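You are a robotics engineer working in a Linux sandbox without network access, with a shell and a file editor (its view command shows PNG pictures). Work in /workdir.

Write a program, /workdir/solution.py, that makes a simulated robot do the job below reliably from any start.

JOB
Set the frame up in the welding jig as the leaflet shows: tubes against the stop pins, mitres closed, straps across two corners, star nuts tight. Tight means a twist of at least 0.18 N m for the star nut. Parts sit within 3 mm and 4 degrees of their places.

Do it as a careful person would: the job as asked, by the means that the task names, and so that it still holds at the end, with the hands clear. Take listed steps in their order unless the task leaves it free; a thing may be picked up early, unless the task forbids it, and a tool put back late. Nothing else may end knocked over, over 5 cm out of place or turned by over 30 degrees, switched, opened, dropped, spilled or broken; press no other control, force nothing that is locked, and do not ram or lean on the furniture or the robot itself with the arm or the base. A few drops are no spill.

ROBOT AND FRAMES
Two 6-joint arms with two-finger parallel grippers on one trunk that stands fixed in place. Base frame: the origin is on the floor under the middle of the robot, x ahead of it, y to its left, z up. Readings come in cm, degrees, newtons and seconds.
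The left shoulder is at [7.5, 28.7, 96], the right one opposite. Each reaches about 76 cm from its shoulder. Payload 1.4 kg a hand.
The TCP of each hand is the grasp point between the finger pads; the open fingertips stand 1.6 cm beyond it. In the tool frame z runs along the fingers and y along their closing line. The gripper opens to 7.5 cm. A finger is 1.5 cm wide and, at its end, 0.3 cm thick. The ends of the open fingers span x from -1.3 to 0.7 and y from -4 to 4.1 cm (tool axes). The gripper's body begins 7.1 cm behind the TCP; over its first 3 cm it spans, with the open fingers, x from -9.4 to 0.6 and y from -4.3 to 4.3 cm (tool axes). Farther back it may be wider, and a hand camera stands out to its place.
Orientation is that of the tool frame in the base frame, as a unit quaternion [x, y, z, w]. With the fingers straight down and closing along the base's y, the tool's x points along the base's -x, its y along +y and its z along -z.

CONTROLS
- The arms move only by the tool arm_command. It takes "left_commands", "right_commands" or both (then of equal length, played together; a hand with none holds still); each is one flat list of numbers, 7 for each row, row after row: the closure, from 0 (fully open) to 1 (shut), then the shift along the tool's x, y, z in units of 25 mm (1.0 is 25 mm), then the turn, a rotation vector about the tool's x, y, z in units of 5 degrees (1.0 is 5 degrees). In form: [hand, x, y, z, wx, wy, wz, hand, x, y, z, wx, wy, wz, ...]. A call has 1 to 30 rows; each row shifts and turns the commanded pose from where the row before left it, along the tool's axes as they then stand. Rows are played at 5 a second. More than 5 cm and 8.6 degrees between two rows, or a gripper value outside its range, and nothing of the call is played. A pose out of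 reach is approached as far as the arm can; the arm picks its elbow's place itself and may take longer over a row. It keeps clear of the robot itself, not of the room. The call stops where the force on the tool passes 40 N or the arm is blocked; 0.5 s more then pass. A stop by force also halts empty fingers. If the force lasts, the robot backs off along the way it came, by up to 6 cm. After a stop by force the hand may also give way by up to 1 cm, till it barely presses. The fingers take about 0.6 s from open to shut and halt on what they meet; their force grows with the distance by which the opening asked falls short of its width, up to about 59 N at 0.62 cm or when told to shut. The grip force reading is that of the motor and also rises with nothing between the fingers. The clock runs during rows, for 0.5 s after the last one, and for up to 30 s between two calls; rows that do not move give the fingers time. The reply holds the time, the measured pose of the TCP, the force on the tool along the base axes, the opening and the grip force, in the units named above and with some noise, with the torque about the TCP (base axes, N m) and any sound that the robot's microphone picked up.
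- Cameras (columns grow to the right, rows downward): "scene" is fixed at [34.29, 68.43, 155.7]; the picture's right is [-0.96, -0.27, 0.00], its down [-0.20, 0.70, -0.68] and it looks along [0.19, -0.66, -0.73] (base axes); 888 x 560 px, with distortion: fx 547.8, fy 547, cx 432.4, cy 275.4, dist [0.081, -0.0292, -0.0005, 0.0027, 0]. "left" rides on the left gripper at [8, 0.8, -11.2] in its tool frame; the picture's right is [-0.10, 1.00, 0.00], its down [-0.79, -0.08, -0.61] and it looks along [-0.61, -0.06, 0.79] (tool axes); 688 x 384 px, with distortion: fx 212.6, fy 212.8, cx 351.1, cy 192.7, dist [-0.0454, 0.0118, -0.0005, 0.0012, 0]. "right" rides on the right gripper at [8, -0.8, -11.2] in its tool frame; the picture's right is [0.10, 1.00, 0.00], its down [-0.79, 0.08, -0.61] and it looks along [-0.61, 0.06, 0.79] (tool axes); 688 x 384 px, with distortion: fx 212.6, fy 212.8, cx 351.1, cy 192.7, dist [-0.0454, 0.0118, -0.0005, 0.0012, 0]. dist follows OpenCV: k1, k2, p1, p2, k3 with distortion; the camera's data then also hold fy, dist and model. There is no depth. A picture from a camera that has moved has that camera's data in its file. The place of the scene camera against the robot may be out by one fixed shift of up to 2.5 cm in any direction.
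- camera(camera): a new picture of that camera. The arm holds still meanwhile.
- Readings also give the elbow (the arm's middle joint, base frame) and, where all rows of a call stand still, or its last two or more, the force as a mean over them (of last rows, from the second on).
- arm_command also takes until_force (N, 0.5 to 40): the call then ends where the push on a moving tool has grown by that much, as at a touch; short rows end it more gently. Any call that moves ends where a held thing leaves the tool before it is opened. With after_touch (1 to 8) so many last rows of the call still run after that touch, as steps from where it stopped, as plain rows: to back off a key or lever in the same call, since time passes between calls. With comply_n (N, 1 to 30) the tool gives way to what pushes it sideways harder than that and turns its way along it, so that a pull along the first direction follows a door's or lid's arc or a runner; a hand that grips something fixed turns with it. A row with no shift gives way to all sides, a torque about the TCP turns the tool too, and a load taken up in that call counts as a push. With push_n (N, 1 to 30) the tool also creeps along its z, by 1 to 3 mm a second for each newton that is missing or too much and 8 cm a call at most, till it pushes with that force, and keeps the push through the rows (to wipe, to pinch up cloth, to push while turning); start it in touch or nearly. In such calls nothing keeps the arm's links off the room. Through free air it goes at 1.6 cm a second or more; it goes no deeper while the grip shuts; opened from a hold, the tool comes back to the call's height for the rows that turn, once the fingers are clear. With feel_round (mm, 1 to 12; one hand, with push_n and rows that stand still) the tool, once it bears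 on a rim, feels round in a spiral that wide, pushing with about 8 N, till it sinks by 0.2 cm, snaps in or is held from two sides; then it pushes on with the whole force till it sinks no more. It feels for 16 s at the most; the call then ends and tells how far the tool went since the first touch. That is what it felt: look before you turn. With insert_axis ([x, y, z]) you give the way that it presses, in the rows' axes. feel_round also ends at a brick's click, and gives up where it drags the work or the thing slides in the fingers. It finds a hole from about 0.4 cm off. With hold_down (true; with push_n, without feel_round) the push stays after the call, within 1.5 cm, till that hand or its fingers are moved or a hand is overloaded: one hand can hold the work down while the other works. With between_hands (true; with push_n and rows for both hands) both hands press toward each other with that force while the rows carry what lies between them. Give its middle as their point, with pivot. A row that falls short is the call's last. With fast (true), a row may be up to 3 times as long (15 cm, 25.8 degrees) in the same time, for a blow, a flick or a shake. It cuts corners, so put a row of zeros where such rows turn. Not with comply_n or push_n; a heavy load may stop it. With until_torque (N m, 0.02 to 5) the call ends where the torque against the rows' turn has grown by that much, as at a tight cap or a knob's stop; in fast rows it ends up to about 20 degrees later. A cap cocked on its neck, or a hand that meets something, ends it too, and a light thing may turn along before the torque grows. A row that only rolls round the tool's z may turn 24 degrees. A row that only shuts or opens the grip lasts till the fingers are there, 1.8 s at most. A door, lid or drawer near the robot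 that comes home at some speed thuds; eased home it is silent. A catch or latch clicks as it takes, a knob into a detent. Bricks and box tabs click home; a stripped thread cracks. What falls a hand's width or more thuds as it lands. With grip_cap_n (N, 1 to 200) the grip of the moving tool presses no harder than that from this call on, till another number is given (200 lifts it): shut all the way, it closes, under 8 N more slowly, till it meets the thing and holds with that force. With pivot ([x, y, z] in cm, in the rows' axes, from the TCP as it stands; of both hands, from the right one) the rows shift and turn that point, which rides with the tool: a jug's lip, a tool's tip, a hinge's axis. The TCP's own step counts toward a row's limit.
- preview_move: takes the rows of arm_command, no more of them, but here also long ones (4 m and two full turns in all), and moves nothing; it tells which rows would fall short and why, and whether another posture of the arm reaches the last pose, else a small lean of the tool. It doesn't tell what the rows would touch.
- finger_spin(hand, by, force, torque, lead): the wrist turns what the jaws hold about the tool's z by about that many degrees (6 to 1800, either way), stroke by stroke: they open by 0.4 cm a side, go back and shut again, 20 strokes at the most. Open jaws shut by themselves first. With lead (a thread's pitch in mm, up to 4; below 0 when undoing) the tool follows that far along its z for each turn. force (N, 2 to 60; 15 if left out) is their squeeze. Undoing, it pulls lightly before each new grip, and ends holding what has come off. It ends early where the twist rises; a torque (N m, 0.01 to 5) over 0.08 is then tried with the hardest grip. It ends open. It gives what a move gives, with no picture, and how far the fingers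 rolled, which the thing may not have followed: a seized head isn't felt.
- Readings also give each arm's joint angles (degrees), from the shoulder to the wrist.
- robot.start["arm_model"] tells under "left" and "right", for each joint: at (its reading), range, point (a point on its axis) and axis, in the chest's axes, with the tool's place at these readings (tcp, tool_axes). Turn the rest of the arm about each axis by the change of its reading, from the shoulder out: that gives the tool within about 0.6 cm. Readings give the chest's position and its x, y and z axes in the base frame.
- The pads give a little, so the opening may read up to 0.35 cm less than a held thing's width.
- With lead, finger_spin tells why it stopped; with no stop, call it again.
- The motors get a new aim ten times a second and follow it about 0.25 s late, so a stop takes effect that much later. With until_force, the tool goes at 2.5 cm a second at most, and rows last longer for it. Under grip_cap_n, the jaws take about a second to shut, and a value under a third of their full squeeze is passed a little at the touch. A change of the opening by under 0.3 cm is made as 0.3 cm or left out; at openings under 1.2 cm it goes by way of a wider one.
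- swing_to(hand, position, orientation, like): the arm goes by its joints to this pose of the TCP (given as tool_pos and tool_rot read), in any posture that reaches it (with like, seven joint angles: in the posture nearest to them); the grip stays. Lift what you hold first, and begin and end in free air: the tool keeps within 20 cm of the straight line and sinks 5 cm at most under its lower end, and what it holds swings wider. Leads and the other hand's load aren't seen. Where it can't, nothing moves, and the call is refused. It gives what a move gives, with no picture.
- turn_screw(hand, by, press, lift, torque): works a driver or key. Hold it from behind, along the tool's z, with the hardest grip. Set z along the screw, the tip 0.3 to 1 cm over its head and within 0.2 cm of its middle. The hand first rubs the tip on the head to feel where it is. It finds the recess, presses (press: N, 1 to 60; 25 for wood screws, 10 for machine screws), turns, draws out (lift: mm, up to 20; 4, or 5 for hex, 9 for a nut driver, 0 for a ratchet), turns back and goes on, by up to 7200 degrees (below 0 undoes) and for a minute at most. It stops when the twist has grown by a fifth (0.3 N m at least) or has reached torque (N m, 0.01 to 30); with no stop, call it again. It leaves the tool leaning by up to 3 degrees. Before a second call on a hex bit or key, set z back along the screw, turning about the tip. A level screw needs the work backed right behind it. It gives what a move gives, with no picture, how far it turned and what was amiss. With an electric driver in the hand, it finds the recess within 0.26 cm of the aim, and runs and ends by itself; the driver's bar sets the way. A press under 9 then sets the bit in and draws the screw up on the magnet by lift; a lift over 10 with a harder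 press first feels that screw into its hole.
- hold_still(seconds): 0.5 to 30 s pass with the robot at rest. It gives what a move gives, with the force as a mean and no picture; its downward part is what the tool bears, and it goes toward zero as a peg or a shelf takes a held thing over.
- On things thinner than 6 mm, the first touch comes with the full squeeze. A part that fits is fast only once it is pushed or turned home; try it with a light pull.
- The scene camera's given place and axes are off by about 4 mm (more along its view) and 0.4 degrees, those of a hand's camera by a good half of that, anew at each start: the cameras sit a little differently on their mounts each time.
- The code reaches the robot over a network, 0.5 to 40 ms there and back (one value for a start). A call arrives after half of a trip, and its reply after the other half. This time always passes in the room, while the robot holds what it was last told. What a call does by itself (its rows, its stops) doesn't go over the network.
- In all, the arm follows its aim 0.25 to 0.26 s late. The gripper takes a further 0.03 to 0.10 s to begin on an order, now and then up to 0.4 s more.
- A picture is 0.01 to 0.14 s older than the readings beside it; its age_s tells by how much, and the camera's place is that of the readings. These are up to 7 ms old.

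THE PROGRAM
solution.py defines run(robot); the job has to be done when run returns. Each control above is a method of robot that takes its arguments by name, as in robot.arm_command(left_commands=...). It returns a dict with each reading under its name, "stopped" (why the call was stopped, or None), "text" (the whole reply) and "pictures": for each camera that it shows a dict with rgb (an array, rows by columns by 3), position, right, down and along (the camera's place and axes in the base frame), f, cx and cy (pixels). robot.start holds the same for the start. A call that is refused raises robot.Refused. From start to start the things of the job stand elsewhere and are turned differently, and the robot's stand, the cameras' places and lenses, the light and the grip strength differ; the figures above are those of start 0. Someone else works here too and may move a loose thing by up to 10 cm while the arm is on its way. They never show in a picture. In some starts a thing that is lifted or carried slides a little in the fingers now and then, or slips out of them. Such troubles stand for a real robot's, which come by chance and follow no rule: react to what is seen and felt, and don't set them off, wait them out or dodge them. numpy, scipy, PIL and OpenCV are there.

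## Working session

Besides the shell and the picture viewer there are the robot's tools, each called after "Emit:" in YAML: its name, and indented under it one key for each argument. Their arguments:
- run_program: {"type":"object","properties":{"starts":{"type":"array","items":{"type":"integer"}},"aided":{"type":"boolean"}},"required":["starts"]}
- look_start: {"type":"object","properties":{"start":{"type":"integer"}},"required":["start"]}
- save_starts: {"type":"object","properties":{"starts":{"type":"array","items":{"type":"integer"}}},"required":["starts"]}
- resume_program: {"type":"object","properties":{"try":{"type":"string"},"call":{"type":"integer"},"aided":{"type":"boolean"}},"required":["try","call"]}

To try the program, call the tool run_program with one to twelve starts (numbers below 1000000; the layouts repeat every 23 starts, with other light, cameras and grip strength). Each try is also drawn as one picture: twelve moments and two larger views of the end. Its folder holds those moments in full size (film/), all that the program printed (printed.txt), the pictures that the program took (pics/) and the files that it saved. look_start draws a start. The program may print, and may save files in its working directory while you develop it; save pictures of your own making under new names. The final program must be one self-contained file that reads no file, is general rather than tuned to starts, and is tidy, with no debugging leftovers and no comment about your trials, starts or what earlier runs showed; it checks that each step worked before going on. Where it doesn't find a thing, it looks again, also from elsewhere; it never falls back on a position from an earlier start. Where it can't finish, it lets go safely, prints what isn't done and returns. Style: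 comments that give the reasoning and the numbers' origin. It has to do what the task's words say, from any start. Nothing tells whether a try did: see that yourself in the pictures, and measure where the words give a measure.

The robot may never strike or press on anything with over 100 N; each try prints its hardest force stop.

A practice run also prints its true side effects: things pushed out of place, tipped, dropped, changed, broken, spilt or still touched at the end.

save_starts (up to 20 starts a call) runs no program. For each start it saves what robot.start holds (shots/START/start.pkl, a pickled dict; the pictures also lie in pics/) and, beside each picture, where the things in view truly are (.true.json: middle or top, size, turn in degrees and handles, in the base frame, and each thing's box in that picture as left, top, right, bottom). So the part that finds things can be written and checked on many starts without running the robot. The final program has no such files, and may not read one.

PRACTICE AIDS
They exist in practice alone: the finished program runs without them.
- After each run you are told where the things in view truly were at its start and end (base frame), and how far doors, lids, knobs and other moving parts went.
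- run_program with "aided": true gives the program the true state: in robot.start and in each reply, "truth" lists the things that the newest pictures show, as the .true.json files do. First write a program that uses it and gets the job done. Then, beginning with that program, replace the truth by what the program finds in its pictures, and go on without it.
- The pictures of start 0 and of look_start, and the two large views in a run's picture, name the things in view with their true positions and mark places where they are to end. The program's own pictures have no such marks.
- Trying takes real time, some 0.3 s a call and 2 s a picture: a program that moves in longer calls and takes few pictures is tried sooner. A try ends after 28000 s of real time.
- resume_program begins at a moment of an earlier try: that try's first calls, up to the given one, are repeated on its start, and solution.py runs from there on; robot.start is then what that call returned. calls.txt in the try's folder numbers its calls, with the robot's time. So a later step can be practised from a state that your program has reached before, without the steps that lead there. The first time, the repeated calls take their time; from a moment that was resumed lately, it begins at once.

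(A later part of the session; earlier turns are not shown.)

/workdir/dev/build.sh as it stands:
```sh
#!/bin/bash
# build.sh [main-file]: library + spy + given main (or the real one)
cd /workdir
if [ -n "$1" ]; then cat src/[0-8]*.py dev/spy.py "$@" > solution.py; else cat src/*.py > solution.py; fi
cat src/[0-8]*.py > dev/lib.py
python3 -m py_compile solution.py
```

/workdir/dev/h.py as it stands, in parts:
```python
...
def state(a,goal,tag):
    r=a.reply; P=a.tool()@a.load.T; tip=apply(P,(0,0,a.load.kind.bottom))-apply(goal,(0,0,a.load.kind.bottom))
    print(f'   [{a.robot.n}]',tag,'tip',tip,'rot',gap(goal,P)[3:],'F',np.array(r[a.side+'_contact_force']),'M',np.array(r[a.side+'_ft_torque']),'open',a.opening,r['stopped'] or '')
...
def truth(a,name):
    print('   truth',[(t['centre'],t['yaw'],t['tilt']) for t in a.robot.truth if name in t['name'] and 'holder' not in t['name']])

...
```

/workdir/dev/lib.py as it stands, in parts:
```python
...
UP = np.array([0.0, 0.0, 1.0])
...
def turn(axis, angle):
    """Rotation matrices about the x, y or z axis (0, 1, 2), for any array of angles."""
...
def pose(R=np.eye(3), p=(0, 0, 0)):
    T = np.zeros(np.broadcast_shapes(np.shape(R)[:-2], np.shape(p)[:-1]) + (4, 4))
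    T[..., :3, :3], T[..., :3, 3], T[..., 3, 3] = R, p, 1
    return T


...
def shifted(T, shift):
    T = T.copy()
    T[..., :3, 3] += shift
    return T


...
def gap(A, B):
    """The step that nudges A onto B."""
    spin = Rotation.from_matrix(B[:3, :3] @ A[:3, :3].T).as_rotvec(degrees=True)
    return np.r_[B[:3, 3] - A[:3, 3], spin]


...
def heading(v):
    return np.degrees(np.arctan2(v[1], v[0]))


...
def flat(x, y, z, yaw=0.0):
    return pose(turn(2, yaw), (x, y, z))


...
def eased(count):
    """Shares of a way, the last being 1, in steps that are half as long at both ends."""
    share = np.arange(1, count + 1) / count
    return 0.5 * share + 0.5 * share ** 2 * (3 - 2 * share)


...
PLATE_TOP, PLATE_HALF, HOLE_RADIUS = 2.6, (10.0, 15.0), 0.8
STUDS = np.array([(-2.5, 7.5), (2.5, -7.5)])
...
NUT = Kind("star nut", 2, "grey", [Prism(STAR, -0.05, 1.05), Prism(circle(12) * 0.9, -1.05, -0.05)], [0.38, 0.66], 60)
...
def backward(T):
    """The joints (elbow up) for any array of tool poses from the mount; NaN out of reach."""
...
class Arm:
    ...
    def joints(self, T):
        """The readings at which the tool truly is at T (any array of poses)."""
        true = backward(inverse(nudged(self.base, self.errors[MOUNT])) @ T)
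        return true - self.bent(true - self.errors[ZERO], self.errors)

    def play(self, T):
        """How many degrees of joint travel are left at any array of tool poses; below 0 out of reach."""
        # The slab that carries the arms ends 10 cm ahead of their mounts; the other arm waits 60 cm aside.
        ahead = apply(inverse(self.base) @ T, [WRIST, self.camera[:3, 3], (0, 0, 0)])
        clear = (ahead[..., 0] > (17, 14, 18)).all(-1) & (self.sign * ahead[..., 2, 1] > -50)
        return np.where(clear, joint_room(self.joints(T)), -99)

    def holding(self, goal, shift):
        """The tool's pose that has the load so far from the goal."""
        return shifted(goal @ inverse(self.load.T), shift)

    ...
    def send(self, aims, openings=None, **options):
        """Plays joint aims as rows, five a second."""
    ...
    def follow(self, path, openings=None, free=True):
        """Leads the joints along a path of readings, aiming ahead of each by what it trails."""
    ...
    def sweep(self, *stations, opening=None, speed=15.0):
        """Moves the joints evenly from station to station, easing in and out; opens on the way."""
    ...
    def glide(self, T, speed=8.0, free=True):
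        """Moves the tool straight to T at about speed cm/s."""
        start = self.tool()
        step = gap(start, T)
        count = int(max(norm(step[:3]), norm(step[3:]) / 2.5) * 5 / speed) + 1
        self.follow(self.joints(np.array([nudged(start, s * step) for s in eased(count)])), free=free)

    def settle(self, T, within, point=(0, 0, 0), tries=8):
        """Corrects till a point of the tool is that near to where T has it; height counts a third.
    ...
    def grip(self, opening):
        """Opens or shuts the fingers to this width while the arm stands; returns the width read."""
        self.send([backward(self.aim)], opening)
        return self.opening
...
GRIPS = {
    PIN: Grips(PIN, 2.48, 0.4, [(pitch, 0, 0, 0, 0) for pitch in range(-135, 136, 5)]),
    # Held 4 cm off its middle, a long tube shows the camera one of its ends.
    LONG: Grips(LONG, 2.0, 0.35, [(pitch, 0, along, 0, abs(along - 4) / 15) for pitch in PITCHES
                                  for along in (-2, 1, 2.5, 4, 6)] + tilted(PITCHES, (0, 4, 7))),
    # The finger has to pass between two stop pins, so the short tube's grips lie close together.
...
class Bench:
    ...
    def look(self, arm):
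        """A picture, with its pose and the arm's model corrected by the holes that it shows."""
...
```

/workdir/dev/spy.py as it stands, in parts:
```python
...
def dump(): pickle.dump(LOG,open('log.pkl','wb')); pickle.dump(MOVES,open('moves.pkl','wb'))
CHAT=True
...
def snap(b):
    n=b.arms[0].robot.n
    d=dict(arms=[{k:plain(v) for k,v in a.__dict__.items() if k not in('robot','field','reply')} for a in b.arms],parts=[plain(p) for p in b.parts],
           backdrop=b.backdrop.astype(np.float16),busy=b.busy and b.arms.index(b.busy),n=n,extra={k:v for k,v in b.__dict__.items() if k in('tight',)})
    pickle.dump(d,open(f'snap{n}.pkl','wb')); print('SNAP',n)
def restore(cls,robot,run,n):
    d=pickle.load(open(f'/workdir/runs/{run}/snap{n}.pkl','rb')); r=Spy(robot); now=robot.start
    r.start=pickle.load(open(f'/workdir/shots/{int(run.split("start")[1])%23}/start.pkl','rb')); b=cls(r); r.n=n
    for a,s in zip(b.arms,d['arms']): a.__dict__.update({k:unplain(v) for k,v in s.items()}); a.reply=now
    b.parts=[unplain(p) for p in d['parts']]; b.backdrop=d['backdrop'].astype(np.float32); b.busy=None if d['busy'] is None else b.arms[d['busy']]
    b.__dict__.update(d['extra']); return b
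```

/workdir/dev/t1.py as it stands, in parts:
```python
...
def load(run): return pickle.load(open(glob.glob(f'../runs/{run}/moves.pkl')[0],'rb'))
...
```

View /tmp/a.png

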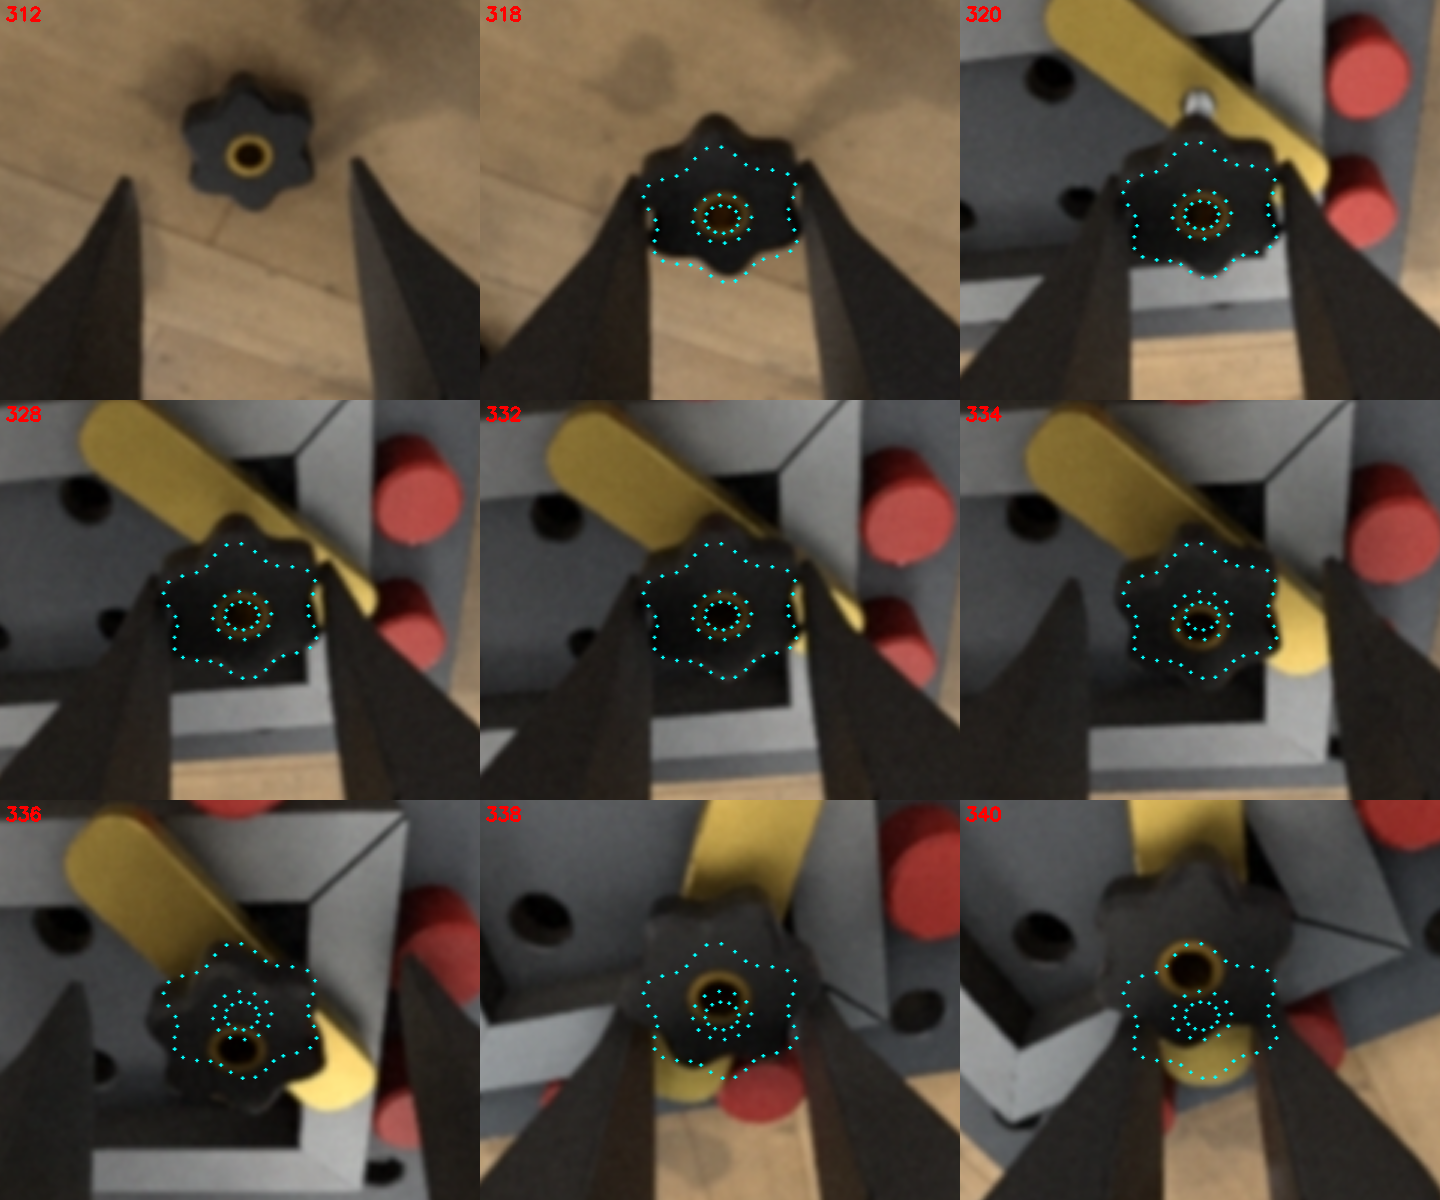

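```bash
cd /workdir; tail -n 14 runs/030_start11/calls.txt | cut -c1-150; cat > dev/n2.py <<'E'
def rep(a,r,tag):
    print('  ',tag,round(r['clock'],1),' / '.join(l for l in r['text'].split('\n') if not l.startswith(('left_','right_','clock','chest','truth')))[:600])
def arcs(b,arm,G):
    best=(0,)
    yaws=np.arange(720,0,-5.)
    for g,P in enumerate(GRIPS[NUT].poses):
        T=G@pose(turn(2,yaws))@P; q=arm.joints(T); ok=(arm.play(T)>4)&(arm.play(shifted(T,2*UP))>2)
        run=0
        for i in range(1,len(yaws)):
            run=run+1 if ok[i] and ok[i-1] and abs(q[i]-q[i-1]).max()<12 else 0
            lean=np.degrees(np.arccos(-P[2,2])); s=min(run*5,200)-lean
            if s>best[0]: best=(s,P,yaws[i-min(run,40)],yaws[i],lean)
    return best
def run(robot):
    global CHAT
    b=restore(Hands,robot,'030_start11',332); CHAT=False
    try:
        a=b.arms[0]; G=flat(*STUDS[0],PLATE_TOP+4.05)
        s,P,y0,y1,lean=arcs(b,a,G); print(y0,y1,lean)
        goal=G.copy()
        for h in (0.3,-0.1):
            held=a.tool()@a.load.T; goal=flat(*G[:3,3],heading(held[:3,0]))
            a.glide(a.holding(goal,h*UP),4,free=False); state(a,goal,f'aim {h}')
        b.look(a); truth(a,'nut')
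        a.load=None; a.follow([a.q],free=False); a.grip(5.2); b.look(a); truth(a,'nut')
        h=0.8; tot=0
        tool=lambda y,h: shifted(G@pose(turn(2,y))@P,(h+0.15)*UP)
        a.sweep(a.joints(tool(y0,h)))
        for k in range(16):
            a.settle(tool(y0,h),0.15,tries=3)
            a.send([backward(a.aim)],0,grip_cap_n=10); print(k,'grip',a.opening,a.reply['left_gripper_force'],gap(tool(y0,h),a.tool()))
            ys=y0+(y1-y0)*eased(int((y0-y1)/5)); path=a.joints(np.array([tool(y,h) for y in ys]))
            _s=a.send; a.send=lambda *x,**k:_s(*x,until_torque=0.3,**k); stop=False
            try: a.follow(path,free=False)
            except Trouble as e: print(e); stop=True
            del a.send
            r=a.reply; print('   ',a.robot.n,'turned',gap(tool(y1,h),a.tool()),'M',r['left_ft_torque'],'F',r['left_contact_force'],a.opening,r['left_gripper_force']); rep(a,r,'')
            if stop: snap(b); b.look(a); truth(a,'nut'); truth(a,'strap'); break
            a.grip(5.2); h=max(h-0.125*(y0-y1)/360,0)
            a.follow(a.joints(np.array([tool(y,h) for y in y1+(y0-y1)*eased(int((y0-y1)/6))])))
            if k%3==0: b.look(a); truth(a,'nut'); truth(a,'strap')
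    finally: dump()
E
dev/build.sh dev/h.py dev/n2.py && echo ok
```

```text
329 533.2 s arm_command
330 534.4 s arm_command
331 535.5 s arm_command
332 535.5 s camera
333 566.8 s finger_spin
334 566.8 s camera
335 633.5 s finger_spin
336 633.5 s camera
337 665.7 s finger_spin
338 665.7 s camera
339 683.2 s finger_spin
340 683.2 s camera
341 761.3 s finger_spin
342 761.3 s camera
ok
```

Emit:
resume_program:
  try: "030_start11"
  call: 332
  aided: true

```text
start 11: the program ran to its end; ended at 810 s after 94 calls; force stops 0; side effects: wj knob is still touched; picture: runs/031_start11/film.png
truly, at the start (base frame, cm): red stop pin middle [59.4, 9.4, 76.2], turned 171.0 degrees; red stop pin middle [62.9, 0.2, 76.2], turned -164.0 degrees; red stop pin middle [48.5, -5.7, 76.7], turned -90.0 degrees; red stop pin middle [58.2, -7.8, 76.2], turned -78.0 degrees; long mitred tube middle [59.6, 54.1, 75.0], turned 155.0 degrees; long mitred tube middle [45.4, 52.0, 75.0], turned -92.0 degrees; short mitred tube middle [30.9, 61.6, 75.0], turned 170.0 degrees; short mitred tube middle [35.6, 48.6, 75.0], turned -62.0 degrees; corner strap middle [30.0, 8.2, 74.5], turned 27.0 degrees; corner strap middle [40.9, 0.0, 74.5], turned -99.0 degrees; star nut middle [28.9, -6.3, 75.0], turned -148.0 degrees; star nut middle [42.0, -10.7, 75.0], turned 4.0 degrees; large gear wheel middle [42.5, -67.2, 74.8], turned -90.0 degrees; long gear shaft middle [51.5, -67.8, 78.3], turned -90.0 degrees
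truly, at the end (base frame, cm): red stop pin middle [38.5, 38.0, 76.8], turned -173.0 degrees; red stop pin middle [33.5, 33.0, 76.8], turned -103.0 degrees; red stop pin middle [43.5, 38.0, 76.8], turned -77.0 degrees; red stop pin middle [33.5, 18.0, 76.8], turned -108.0 degrees; long mitred tube middle [46.2, 25.6, 77.6], turned 90.0 degrees; long mitred tube middle [35.8, 25.4, 77.6], turned -90.0 degrees; short mitred tube middle [41.1, 15.2, 77.6], turned 0.0 degrees; short mitred tube middle [41.1, 35.7, 77.6], turned -179.0 degrees; corner strap middle [38.5, 32.9, 79.1], turned -135.0 degrees; corner strap middle [43.5, 18.0, 79.1], turned 45.0 degrees; star nut middle [38.5, 33.0, 80.6], turned -171.0 degrees; star nut middle [42.0, -10.7, 75.0], turned 4.0 degrees; large gear wheel middle [42.5, -67.2, 74.8], turned -90.0 degrees; stop pin holder middle [48.5, -3.1, 75.2], turned -90.0 degrees; long gear shaft middle [51.5, -67.8, 78.3], turned -90.0 degrees; welding jig leaflet middle [79.0, 25.3, 87.3], turned -92.0 degrees
ned [-0.06  0.09  0.08  0.11  0.07  0.47] M [-0.02, 0.06, -0.05] F [0.3, -0.2, -0.4] 3.69 11.9
    665.8 left joints allow a turn about the tool's z of: [40.0, -200.0]
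6 grip 3.72 10.8 [ 0.06 -0.09  0.14 -0.05 -0.05  0.05]
    385 turned [-0.1   0.21  0.05  0.19  0.07  0.73] M [0.01, 0.06, 0.02] F [1.1, 0.5, 1.1] 3.72 10.3
    686.6 left joints allow a turn about the tool's z of: [40.0, -200.0]
   truth [([38.5, 33.0, 80.9], -134.0, 0), ([42.0, -10.7, 75.0], 4.0, 0)]
   truth [([38.5, 32.9, 79.1], -135.0, 0), ([43.5, 18.0, 79.1], 45.0, 0)]
7 grip 3.69 10.6 [ 0.04 -0.09 -0.01  0.03 -0.02  0.29]
    392 turned [-0.14  0.17 -0.06  0.02  0.17  0.65] M [0.0, 0.11, 0.04] F [-0.7, 0.9, -0.4] 3.69 10.7
    707.6 left joints allow a turn about the tool's z of: [40.0, -200.0]
8 grip 3.69 13.6 [-0.05 -0.04  0.02  0.15 -0.13  0.09]
    399 turned [-0.05  0.12 -0.02 -0.05  0.31  0.59] M [-0.01, -0.27, 0.04] F [0.1, 0.8, 0.4] 3.69 13.4
    728.9 left joints allow a turn about the tool's z of: [40.0, -200.0]
9 grip 3.75 10.8 [ 0.05 -0.16  0.02 -0.1   0.22 -0.27]
    405 turned [-0.11  0.2  -0.02  0.44  0.2   0.37] M [0.02, -0.11, 0.06] F [-0.4, 0.2, 0.1] 3.75 11.2
    749.6 left joints allow a turn about the tool's z of: [40.0, -200.0]
   truth [([38.5, 33.0, 80.7], -13.0, 0), ([42.0, -10.7, 75.0], 4.0, 0)]
   truth [([38.5, 32.9, 79.1], -135.0, 0), ([43.5, 18.0, 79.1], 45.0, 0)]
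10 grip 3.72 14.0 [ 0.01 -0.03 -0.01  0.15 -0.1  -0.1 ]
    414 turned [-0.33  0.93 -0.01  1.39  0.73  2.34] M [-0.03, -0.12, 0.11] F [-2.0, 1.5, -1.1] 3.69 8.5
    773.2 left joints allow a turn about the tool's z of: [40.0, -200.0]
11 grip 3.75 8.4 [ 0.02 -0.04  0.07 -0.01  0.1  -0.08]
    420 turned [-0.08  0.21  0.08  0.01  0.08  1.67] M [0.02, 0.15, 0.19] F [1.9, -0.2, 0.3] 3.72 7.1
    797.8 left joints allow a turn about the tool's z of: [40.0, -200.0]
12 grip 3.72 13.8 [ 0.02  0.03 -0.02 -0.12  0.08  0.1 ]
the left arm was stopped: stopped in row 3 (left hand): the torque grew by the amount asked; the commanded pose is now the measured one
    425 turned [   0.06    0.01   -0.01   -0.8     0.08 -161.57] M [0.08, -0.08, -0.06] F [-0.3, 0.1, 2.9] 3.75 9.1
    809.5 left joints allow a turn about the tool's z of: [240.0, 0.0] / stopped in row 3 (left hand): the torque grew by the amount asked; the commanded pose is now the measured one
SNAP 425
   truth [([38.5, 33.0, 80.6], -171.0, 0), ([42.0, -10.7, 75.0], 4.0, 0)]
   truth [([38.5, 32.9, 79.1], -135.0, 0), ([43.5, 18.0, 79.1], 45.0, 0)]
```

```bash
cd /workdir; cat runs/031_start11/printed.txt | cut -c1-200
```

```text
485.0 285.0 0.0
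   [333] aim 0.3 tip [0.13 0.01 0.7 ] rot [ 0.38 -0.27 -0.13] F [-0.6 -0.1 -1.2] M [ 0.01  0.04 -0.04] open 3.69 
   [334] aim -0.1 tip [0.17 0.03 0.65] rot [ 0.39 -0.36 -0.2 ] F [-0.7 -0.9  2.9] M [ 0.01  0.06 -0.01] open 3.69 
   truth [([38.5, 33.0, 81.4], -180.0, 0), ([42.0, -10.7, 75.0], 4.0, 0)]
   truth [([38.5, 33.0, 81.4], -180.0, 0), ([42.0, -10.7, 75.0], 4.0, 0)]
0 grip 3.69 10.6 [ 0.08  0.04 -0.02 -0.1   0.09  0.02]
    344 turned [ 0.04  0.16 -0.06 -0.39  0.07  0.76] M [0.03, -0.17, 0.05] F [-1.6, 0.8, 0.3] 3.69 10.4
    560.5 left joints allow a turn about the tool's z of: [40.0, -200.0]
   truth [([38.5, 33.0, 81.3], -19.0, 0), ([42.0, -10.7, 75.0], 4.0, 0)]
   truth [([38.5, 32.9, 79.1], -135.0, 0), ([43.5, 18.0, 79.1], 45.0, 0)]
1 grip 3.69 10.1 [-0.02  0.04  0.08  0.15  0.16  0.32]
    351 turned [-0.01  0.07  0.05 -0.15  0.03  0.61] M [-0.02, 0.0, 0.04] F [-0.6, 0.5, 0.5] 3.69 9.9
    581.3 left joints allow a turn about the tool's z of: [40.0, -200.0]
2 grip 3.75 10.3 [ 0.01  0.09 -0.02 -0.19  0.21 -0.19]
    357 turned [-0.05  0.11 -0.06 -0.17  0.09  0.37] M [-0.02, 0.12, 0.04] F [-0.7, 0.4, -0.3] 3.75 10.4
    601.9 left joints allow a turn about the tool's z of: [40.0, -200.0]
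3 grip 3.72 13.3 [ 0.02 -0.02 -0.09  0.1  -0.19 -0.02]
    366 turned [-0.09  0.22 -0.13  0.06 -0.07  0.85] M [-0.04, 0.15, 0.04] F [1.7, 0.5, 1.0] 3.72 13.6
    625.4 left joints allow a turn about the tool's z of: [40.0, -200.0]
   truth [([38.5, 33.0, 81.1], 102.0, 0), ([42.0, -10.7, 75.0], 4.0, 0)]
   truth [([38.5, 32.9, 79.1], -135.0, 0), ([43.5, 18.0, 79.1], 45.0, 0)]
4 grip 3.72 12.7 [-0.03  0.    0.12 -0.08 -0.13  0.18]
    373 turned [-0.09  0.06  0.04  0.02  0.17  0.46] M [-0.01, -0.04, 0.0] F [-1.2, 0.4, 0.4] 3.72 12.8
    645.6 left joints allow a turn about the tool's z of: [40.0, -200.0]
5 grip 3.69 12.6 [ 0.   -0.02  0.14 -0.1   0.04 -0.17]
    379 turned [-0.06  0.09  0.08  0.11  0.07  0.47] M [-0.02, 0.06, -0.05] F [0.3, -0.2, -0.4] 3.69 11.9
    665.8 left joints allow a turn about the tool's z of: [40.0, -200.0]
6 grip 3.72 10.8 [ 0.06 -0.09  0.14 -0.05 -0.05  0.05]
    385 turned [-0.1   0.21  0.05  0.19  0.07  0.73] M [0.01, 0.06, 0.02] F [1.1, 0.5, 1.1] 3.72 10.3
    686.6 left joints allow a turn about the tool's z of: [40.0, -200.0]
   truth [([38.5, 33.0, 80.9], -134.0, 0), ([42.0, -10.7, 75.0], 4.0, 0)]
   truth [([38.5, 32.9, 79.1], -135.0, 0), ([43.5, 18.0, 79.1], 45.0, 0)]
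7 grip 3.69 10.6 [ 0.04 -0.09 -0.01  0.03 -0.02  0.29]
    392 turned [-0.14  0.17 -0.06  0.02  0.17  0.65] M [0.0, 0.11, 0.04] F [-0.7, 0.9, -0.4] 3.69 10.7
    707.6 left joints allow a turn about the tool's z of: [40.0, -200.0]
8 grip 3.69 13.6 [-0.05 -0.04  0.02  0.15 -0.13  0.09]
    399 turned [-0.05  0.12 -0.02 -0.05  0.31  0.59] M [-0.01, -0.27, 0.04] F [0.1, 0.8, 0.4] 3.69 13.4
    728.9 left joints allow a turn about the tool's z of: [40.0, -200.0]
9 grip 3.75 10.8 [ 0.05 -0.16  0.02 -0.1   0.22 -0.27]
    405 turned [-0.11  0.2  -0.02  0.44  0.2   0.37] M [0.02, -0.11, 0.06] F [-0.4, 0.2, 0.1] 3.75 11.2
    749.6 left joints allow a turn about the tool's z of: [40.0, -200.0]
   truth [([38.5, 33.0, 80.7], -13.0, 0), ([42.0, -10.7, 75.0], 4.0, 0)]
   truth [([38.5, 32.9, 79.1], -135.0, 0), ([43.5, 18.0, 79.1], 45.0, 0)]
10 grip 3.72 14.0 [ 0.01 -0.03 -0.01  0.15 -0.1  -0.1 ]
    414 turned [-0.33  0.93 -0.01  1.39  0.73  2.34] M [-0.03, -0.12, 0.11] F [-2.0, 1.5, -1.1] 3.69 8.5
    773.2 left joints allow a turn about the tool's z of: [40.0, -200.0]
11 grip 3.75 8.4 [ 0.02 -0.04  0.07 -0.01  0.1  -0.08]
    420 turned [-0.08  0.21  0.08  0.01  0.08  1.67] M [0.02, 0.15, 0.19] F [1.9, -0.2, 0.3] 3.72 7.1
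    797.8 left joints allow a turn about the tool's z of: [40.0, -200.0]
12 grip 3.72 13.8 [ 0.02  0.03 -0.02 -0.12  0.08  0.1 ]
the left arm was stopped: stopped in row 3 (left hand): the torque grew by the amount asked; the commanded pose is now the measured one
    425 turned [   0.06    0.01   -0.01   -0.8     0.08 -161.57] M [0.08, -0.08, -0.06] F [-0.3, 0.1, 2.9] 3.75 9.1
    809.5 left joints allow a turn about the tool's z of: [240.0, 0.0] / stopped in row 3 (left hand): the torque grew by the amount asked; the commanded pose is now the measured one
SNAP 425
   truth [([38.5, 33.0, 80.6], -171.0, 0), ([42.0, -10.7, 75.0], 4.0, 0)]
   truth [([38.5, 32.9, 79.1], -135.0, 0), ([43.5, 18.0, 79.1], 45.0, 0)]
```

```bash
cd /workdir; cat > dev/n3.py <<'E'
def rep(a,r,tag):
    print('  ',tag,round(r['clock'],1),' / '.join(l for l in r['text'].split('\n') if not l.startswith(('left_','right_','clock','chest','truth','left joints')))[:600])
def run(robot):
    global CHAT
    b=restore(Hands,robot,'031_start11',425); CHAT=False
    try:
        a=b.arms[0]; a.send([a.q],0,grip_cap_n=200); T=a.tool(); c=np.r_[STUDS[0],0]
        for k in range(1,40):
            ang=k*1.5
            W=pose(p=c)@pose(turn(2,-ang))@pose(p=-c)@T
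            a.send([a.joints(W)]*4); r=a.reply
            print(ang,gap(T,a.tool()),'M',r['left_ft_torque'],r['left_gripper_force'],[l for l in r['text'].split('\n') if not l.startswith(('left','right_','clock','chest','truth'))])
            if k%5==0: b.look(a); truth(a,'nut'); truth(a,'strap')
    finally: dump()
E
dev/build.sh dev/h.py dev/n3.py && echo ok
```

```text
ok
```

Emit:
resume_program:
  try: "031_start11"
  call: 425
  aided: true

```text
start 11: the program ran to its end; ended at 862 s after 47 calls; force stops 0; side effects: wj knob is still touched; picture: runs/032_start11/film.png
truly, at the start (base frame, cm): red stop pin middle [59.4, 9.4, 76.2], turned 171.0 degrees; red stop pin middle [62.9, 0.2, 76.2], turned -164.0 degrees; red stop pin middle [48.5, -5.7, 76.7], turned -90.0 degrees; red stop pin middle [58.2, -7.8, 76.2], turned -78.0 degrees; long mitred tube middle [59.6, 54.1, 75.0], turned 155.0 degrees; long mitred tube middle [45.4, 52.0, 75.0], turned -92.0 degrees; short mitred tube middle [30.9, 61.6, 75.0], turned 170.0 degrees; short mitred tube middle [35.6, 48.6, 75.0], turned -62.0 degrees; corner strap middle [30.0, 8.2, 74.5], turned 27.0 degrees; corner strap middle [40.9, 0.0, 74.5], turned -99.0 degrees; star nut middle [28.9, -6.3, 75.0], turned -148.0 degrees; star nut middle [42.0, -10.7, 75.0], turned 4.0 degrees; large gear wheel middle [42.5, -67.2, 74.8], turned -90.0 degrees; long gear shaft middle [51.5, -67.8, 78.3], turned -90.0 degrees
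truly, at the end (base frame, cm): red stop pin middle [38.5, 38.0, 76.8], turned -173.0 degrees; red stop pin middle [33.5, 33.0, 76.8], turned -103.0 degrees; red stop pin middle [43.5, 38.0, 76.8], turned -77.0 degrees; red stop pin middle [33.5, 18.0, 76.8], turned -108.0 degrees; long mitred tube middle [46.2, 25.6, 77.6], turned 90.0 degrees; long mitred tube middle [35.8, 25.5, 77.6], turned -90.0 degrees; short mitred tube middle [41.1, 15.2, 77.6], turned 0.0 degrees; short mitred tube middle [41.1, 35.7, 77.6], turned -179.0 degrees; corner strap middle [38.4, 33.0, 79.1], turned -136.0 degrees; corner strap middle [43.5, 18.0, 79.1], turned 45.0 degrees; star nut middle [38.5, 33.0, 80.6], turned 158.0 degrees; star nut middle [42.0, -10.7, 75.0], turned 4.0 degrees; large gear wheel middle [42.5, -67.2, 74.8], turned -90.0 degrees; stop pin holder middle [48.5, -3.1, 75.2], turned -90.0 degrees; long gear shaft middle [51.5, -67.8, 78.3], turned -90.0 degrees; welding jig leaflet middle [79.0, 25.3, 87.3], turned -92.0 degrees
.0, 79.1], 45.0, 0)]
24.0 [ -0.01  -0.13  -0.02  -0.08  -0.12 -18.42] M [-0.06, 0.29, 0.66] 49.6 []
25.5 [ -0.02  -0.11  -0.03  -0.13  -0.08 -19.57] M [0.18, -0.05, 0.76] 49.1 []
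27.0 [ -0.02  -0.05  -0.02  -0.22  -0.12 -20.93] M [0.12, -0.02, 0.77] 48.8 []
28.5 [ -0.01  -0.09  -0.03  -0.09  -0.21 -22.56] M [-0.03, 0.26, 0.65] 49.0 []
30.0 [ -0.03  -0.06  -0.02   0.    -0.22 -24.56] M [-0.03, 0.24, 0.57] 48.9 []
   truth [([38.5, 33.0, 80.6], 171.0, 0), ([42.0, -10.7, 75.0], 4.0, 0)]
   truth [([38.5, 32.9, 79.1], -135.0, 0), ([43.5, 18.0, 79.1], 45.0, 0)]
31.5 [ -0.02   0.06  -0.     0.05  -0.05 -26.93] M [-0.04, 0.16, 0.45] 47.9 []
33.0 [ -0.02   0.12  -0.     0.19   0.04 -28.85] M [0.16, -0.45, 0.43] 46.9 []
34.5 [ -0.     0.13  -0.01   0.26  -0.11 -29.77] M [-0.03, 0.09, 0.47] 46.4 []
36.0 [ -0.01   0.16  -0.01   0.25  -0.1  -30.95] M [0.1, -0.15, 0.51] 46.7 []
37.5 [ -0.01   0.18  -0.01   0.35  -0.11 -32.18] M [0.1, -0.23, 0.62] 46.3 []
   truth [([38.5, 33.0, 80.6], 170.0, 0), ([42.0, -10.7, 75.0], 4.0, 0)]
   truth [([38.5, 32.9, 79.1], -135.0, 0), ([43.5, 18.0, 79.1], 45.0, 0)]
39.0 [  0.02   0.24  -0.01   0.38  -0.09 -33.04] M [0.12, -0.04, 0.69] 46.2 []
40.5 [  0.02   0.22  -0.     0.41  -0.08 -33.5 ] M [0.09, -0.12, 0.84] 45.9 []
42.0 [  0.04   0.26  -0.01   0.32   0.05 -34.99] M [-0.04, -0.25, 0.87] 46.8 []
43.5 [  0.03   0.25  -0.     0.22   0.02 -35.99] M [0.09, -0.08, 0.89] 46.5 []
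45.0 [  0.03   0.26  -0.01   0.19   0.03 -37.42] M [-0.03, -0.14, 0.9] 47.1 []
   truth [([38.5, 33.0, 80.6], 167.0, 0), ([42.0, -10.7, 75.0], 4.0, 0)]
   truth [([38.5, 32.9, 79.1], -135.0, 0), ([43.5, 18.0, 79.1], 45.0, 0)]
46.5 [  0.03   0.28   0.    -0.02   0.17 -38.87] M [0.03, -0.23, 0.96] 47.2 []
48.0 [  0.04   0.28  -0.01  -0.07   0.05 -39.57] M [0.08, -0.18, 1.06] 47.7 []
49.5 [  0.04   0.27   0.    -0.06   0.05 -41.05] M [0.06, -0.25, 1.07] 47.4 []
51.0 [  0.07   0.28   0.    -0.2    0.04 -42.57] M [0.05, -0.17, 1.09] 47.6 []
52.5 [  0.07   0.28  -0.02  -0.17  -0.05 -43.29] M [0.11, 0.03, 1.14] 47.7 []
   truth [([38.5, 33.0, 80.6], 163.0, 0), ([42.0, -10.7, 75.0], 4.0, 0)]
   truth [([38.5, 33.0, 79.1], -136.0, 0), ([43.5, 18.0, 79.1], 45.0, 0)]
54.0 [  0.09   0.28  -0.01  -0.16  -0.18 -44.32] M [0.14, 0.05, 1.14] 47.7 []
55.5 [  0.09   0.27  -0.02  -0.1   -0.14 -45.75] M [0.07, -0.04, 1.18] 48.2 []
57.0 [  0.1    0.26  -0.02  -0.15  -0.23 -47.11] M [0.15, 0.13, 1.24] 47.9 []
58.5 [  0.1    0.26  -0.01  -0.07  -0.18 -48.54] M [0.12, 0.02, 1.21] 48.0 []
```

```bash
cd /workdir; cat runs/032_start11/printed.txt | cut -c1-200 | head -40
```

```text
1.5 [-0.   -0.02 -0.01 -0.01  0.   -0.12] M [0.08, -0.12, 0.07] 49.2 []
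3.0 [-0.02  0.   -0.01  0.01  0.02 -0.27] M [0.05, -0.06, 0.25] 49.4 []
4.5 [-0.03  0.01 -0.02 -0.03  0.05 -1.3 ] M [0.19, -0.39, 0.41] 49.7 []
6.0 [-0.03  0.   -0.02 -0.   -0.03 -2.18] M [0.01, 0.1, 0.4] 49.7 []
7.5 [-0.03  0.01 -0.01 -0.02 -0.04 -3.79] M [0.15, -0.08, 0.47] 49.2 []
   truth [([38.5, 33.0, 80.6], -175.0, 0), ([42.0, -10.7, 75.0], 4.0, 0)]
   truth [([38.5, 32.9, 79.1], -135.0, 0), ([43.5, 18.0, 79.1], 45.0, 0)]
9.0 [-0.02 -0.03 -0.04 -0.12 -0.1  -5.19] M [0.28, -0.51, 0.46] 49.4 []
10.5 [-0.02 -0.05 -0.04 -0.11 -0.14 -6.38] M [-0.03, 0.29, 0.44] 49.2 []
12.0 [-0.04 -0.03 -0.03 -0.15 -0.1  -8.17] M [0.26, -0.41, 0.53] 49.7 []
13.5 [-0.03 -0.03 -0.03 -0.13 -0.18 -8.77] M [-0.02, 0.36, 0.6] 49.6 []
15.0 [ -0.03  -0.02  -0.03  -0.17  -0.16 -10.6 ] M [0.16, 0.0, 0.56] 48.8 []
   truth [([38.5, 33.0, 80.6], 179.0, 0), ([42.0, -10.7, 75.0], 4.0, 0)]
   truth [([38.5, 32.9, 79.1], -135.0, 0), ([43.5, 18.0, 79.1], 45.0, 0)]
16.5 [ -0.02  -0.07  -0.04  -0.22  -0.2  -11.7 ] M [0.3, -0.55, 0.64] 49.4 []
18.0 [  0.01  -0.07  -0.03  -0.26  -0.14 -13.09] M [0.18, -0.41, 0.64] 49.2 []
19.5 [ -0.01  -0.14  -0.03  -0.14  -0.14 -13.86] M [0.01, 0.21, 0.68] 48.9 []
21.0 [ -0.01  -0.09  -0.02  -0.26  -0.17 -15.39] M [0.13, 0.05, 0.74] 49.2 []
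22.5 [ -0.02  -0.09  -0.02  -0.28   0.07 -16.82] M [0.17, -0.12, 0.74] 49.5 []
   truth [([38.5, 33.0, 80.6], 174.0, 0), ([42.0, -10.7, 75.0], 4.0, 0)]
   truth [([38.5, 32.9, 79.1], -135.0, 0), ([43.5, 18.0, 79.1], 45.0, 0)]
24.0 [ -0.01  -0.13  -0.02  -0.08  -0.12 -18.42] M [-0.06, 0.29, 0.66] 49.6 []
25.5 [ -0.02  -0.11  -0.03  -0.13  -0.08 -19.57] M [0.18, -0.05, 0.76] 49.1 []
27.0 [ -0.02  -0.05  -0.02  -0.22  -0.12 -20.93] M [0.12, -0.02, 0.77] 48.8 []
28.5 [ -0.01  -0.09  -0.03  -0.09  -0.21 -22.56] M [-0.03, 0.26, 0.65] 49.0 []
30.0 [ -0.03  -0.06  -0.02   0.    -0.22 -24.56] M [-0.03, 0.24, 0.57] 48.9 []
   truth [([38.5, 33.0, 80.6], 171.0, 0), ([42.0, -10.7, 75.0], 4.0, 0)]
   truth [([38.5, 32.9, 79.1], -135.0, 0), ([43.5, 18.0, 79.1], 45.0, 0)]
31.5 [ -0.02   0.06  -0.     0.05  -0.05 -26.93] M [-0.04, 0.16, 0.45] 47.9 []
33.0 [ -0.02   0.12  -0.     0.19   0.04 -28.85] M [0.16, -0.45, 0.43] 46.9 []
34.5 [ -0.     0.13  -0.01   0.26  -0.11 -29.77] M [-0.03, 0.09, 0.47] 46.4 []
36.0 [ -0.01   0.16  -0.01   0.25  -0.1  -30.95] M [0.1, -0.15, 0.51] 46.7 []
37.5 [ -0.01   0.18  -0.01   0.35  -0.11 -32.18] M [0.1, -0.23, 0.62] 46.3 []
   truth [([38.5, 33.0, 80.6], 170.0, 0), ([42.0, -10.7, 75.0], 4.0, 0)]
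   truth [([38.5, 32.9, 79.1], -135.0, 0), ([43.5, 18.0, 79.1], 45.0, 0)]
39.0 [  0.02   0.24  -0.01   0.38  -0.09 -33.04] M [0.12, -0.04, 0.69] 46.2 []
40.5 [  0.02   0.22  -0.     0.41  -0.08 -33.5 ] M [0.09, -0.12, 0.84] 45.9 []
42.0 [  0.04   0.26  -0.01   0.32   0.05 -34.99] M [-0.04, -0.25, 0.87] 46.8 []
43.5 [  0.03   0.25  -0.     0.22   0.02 -35.99] M [0.09, -0.08, 0.89] 46.5 []
45.0 [  0.03   0.26  -0.01   0.19   0.03 -37.42] M [-0.03, -0.14, 0.9] 47.1 []
```

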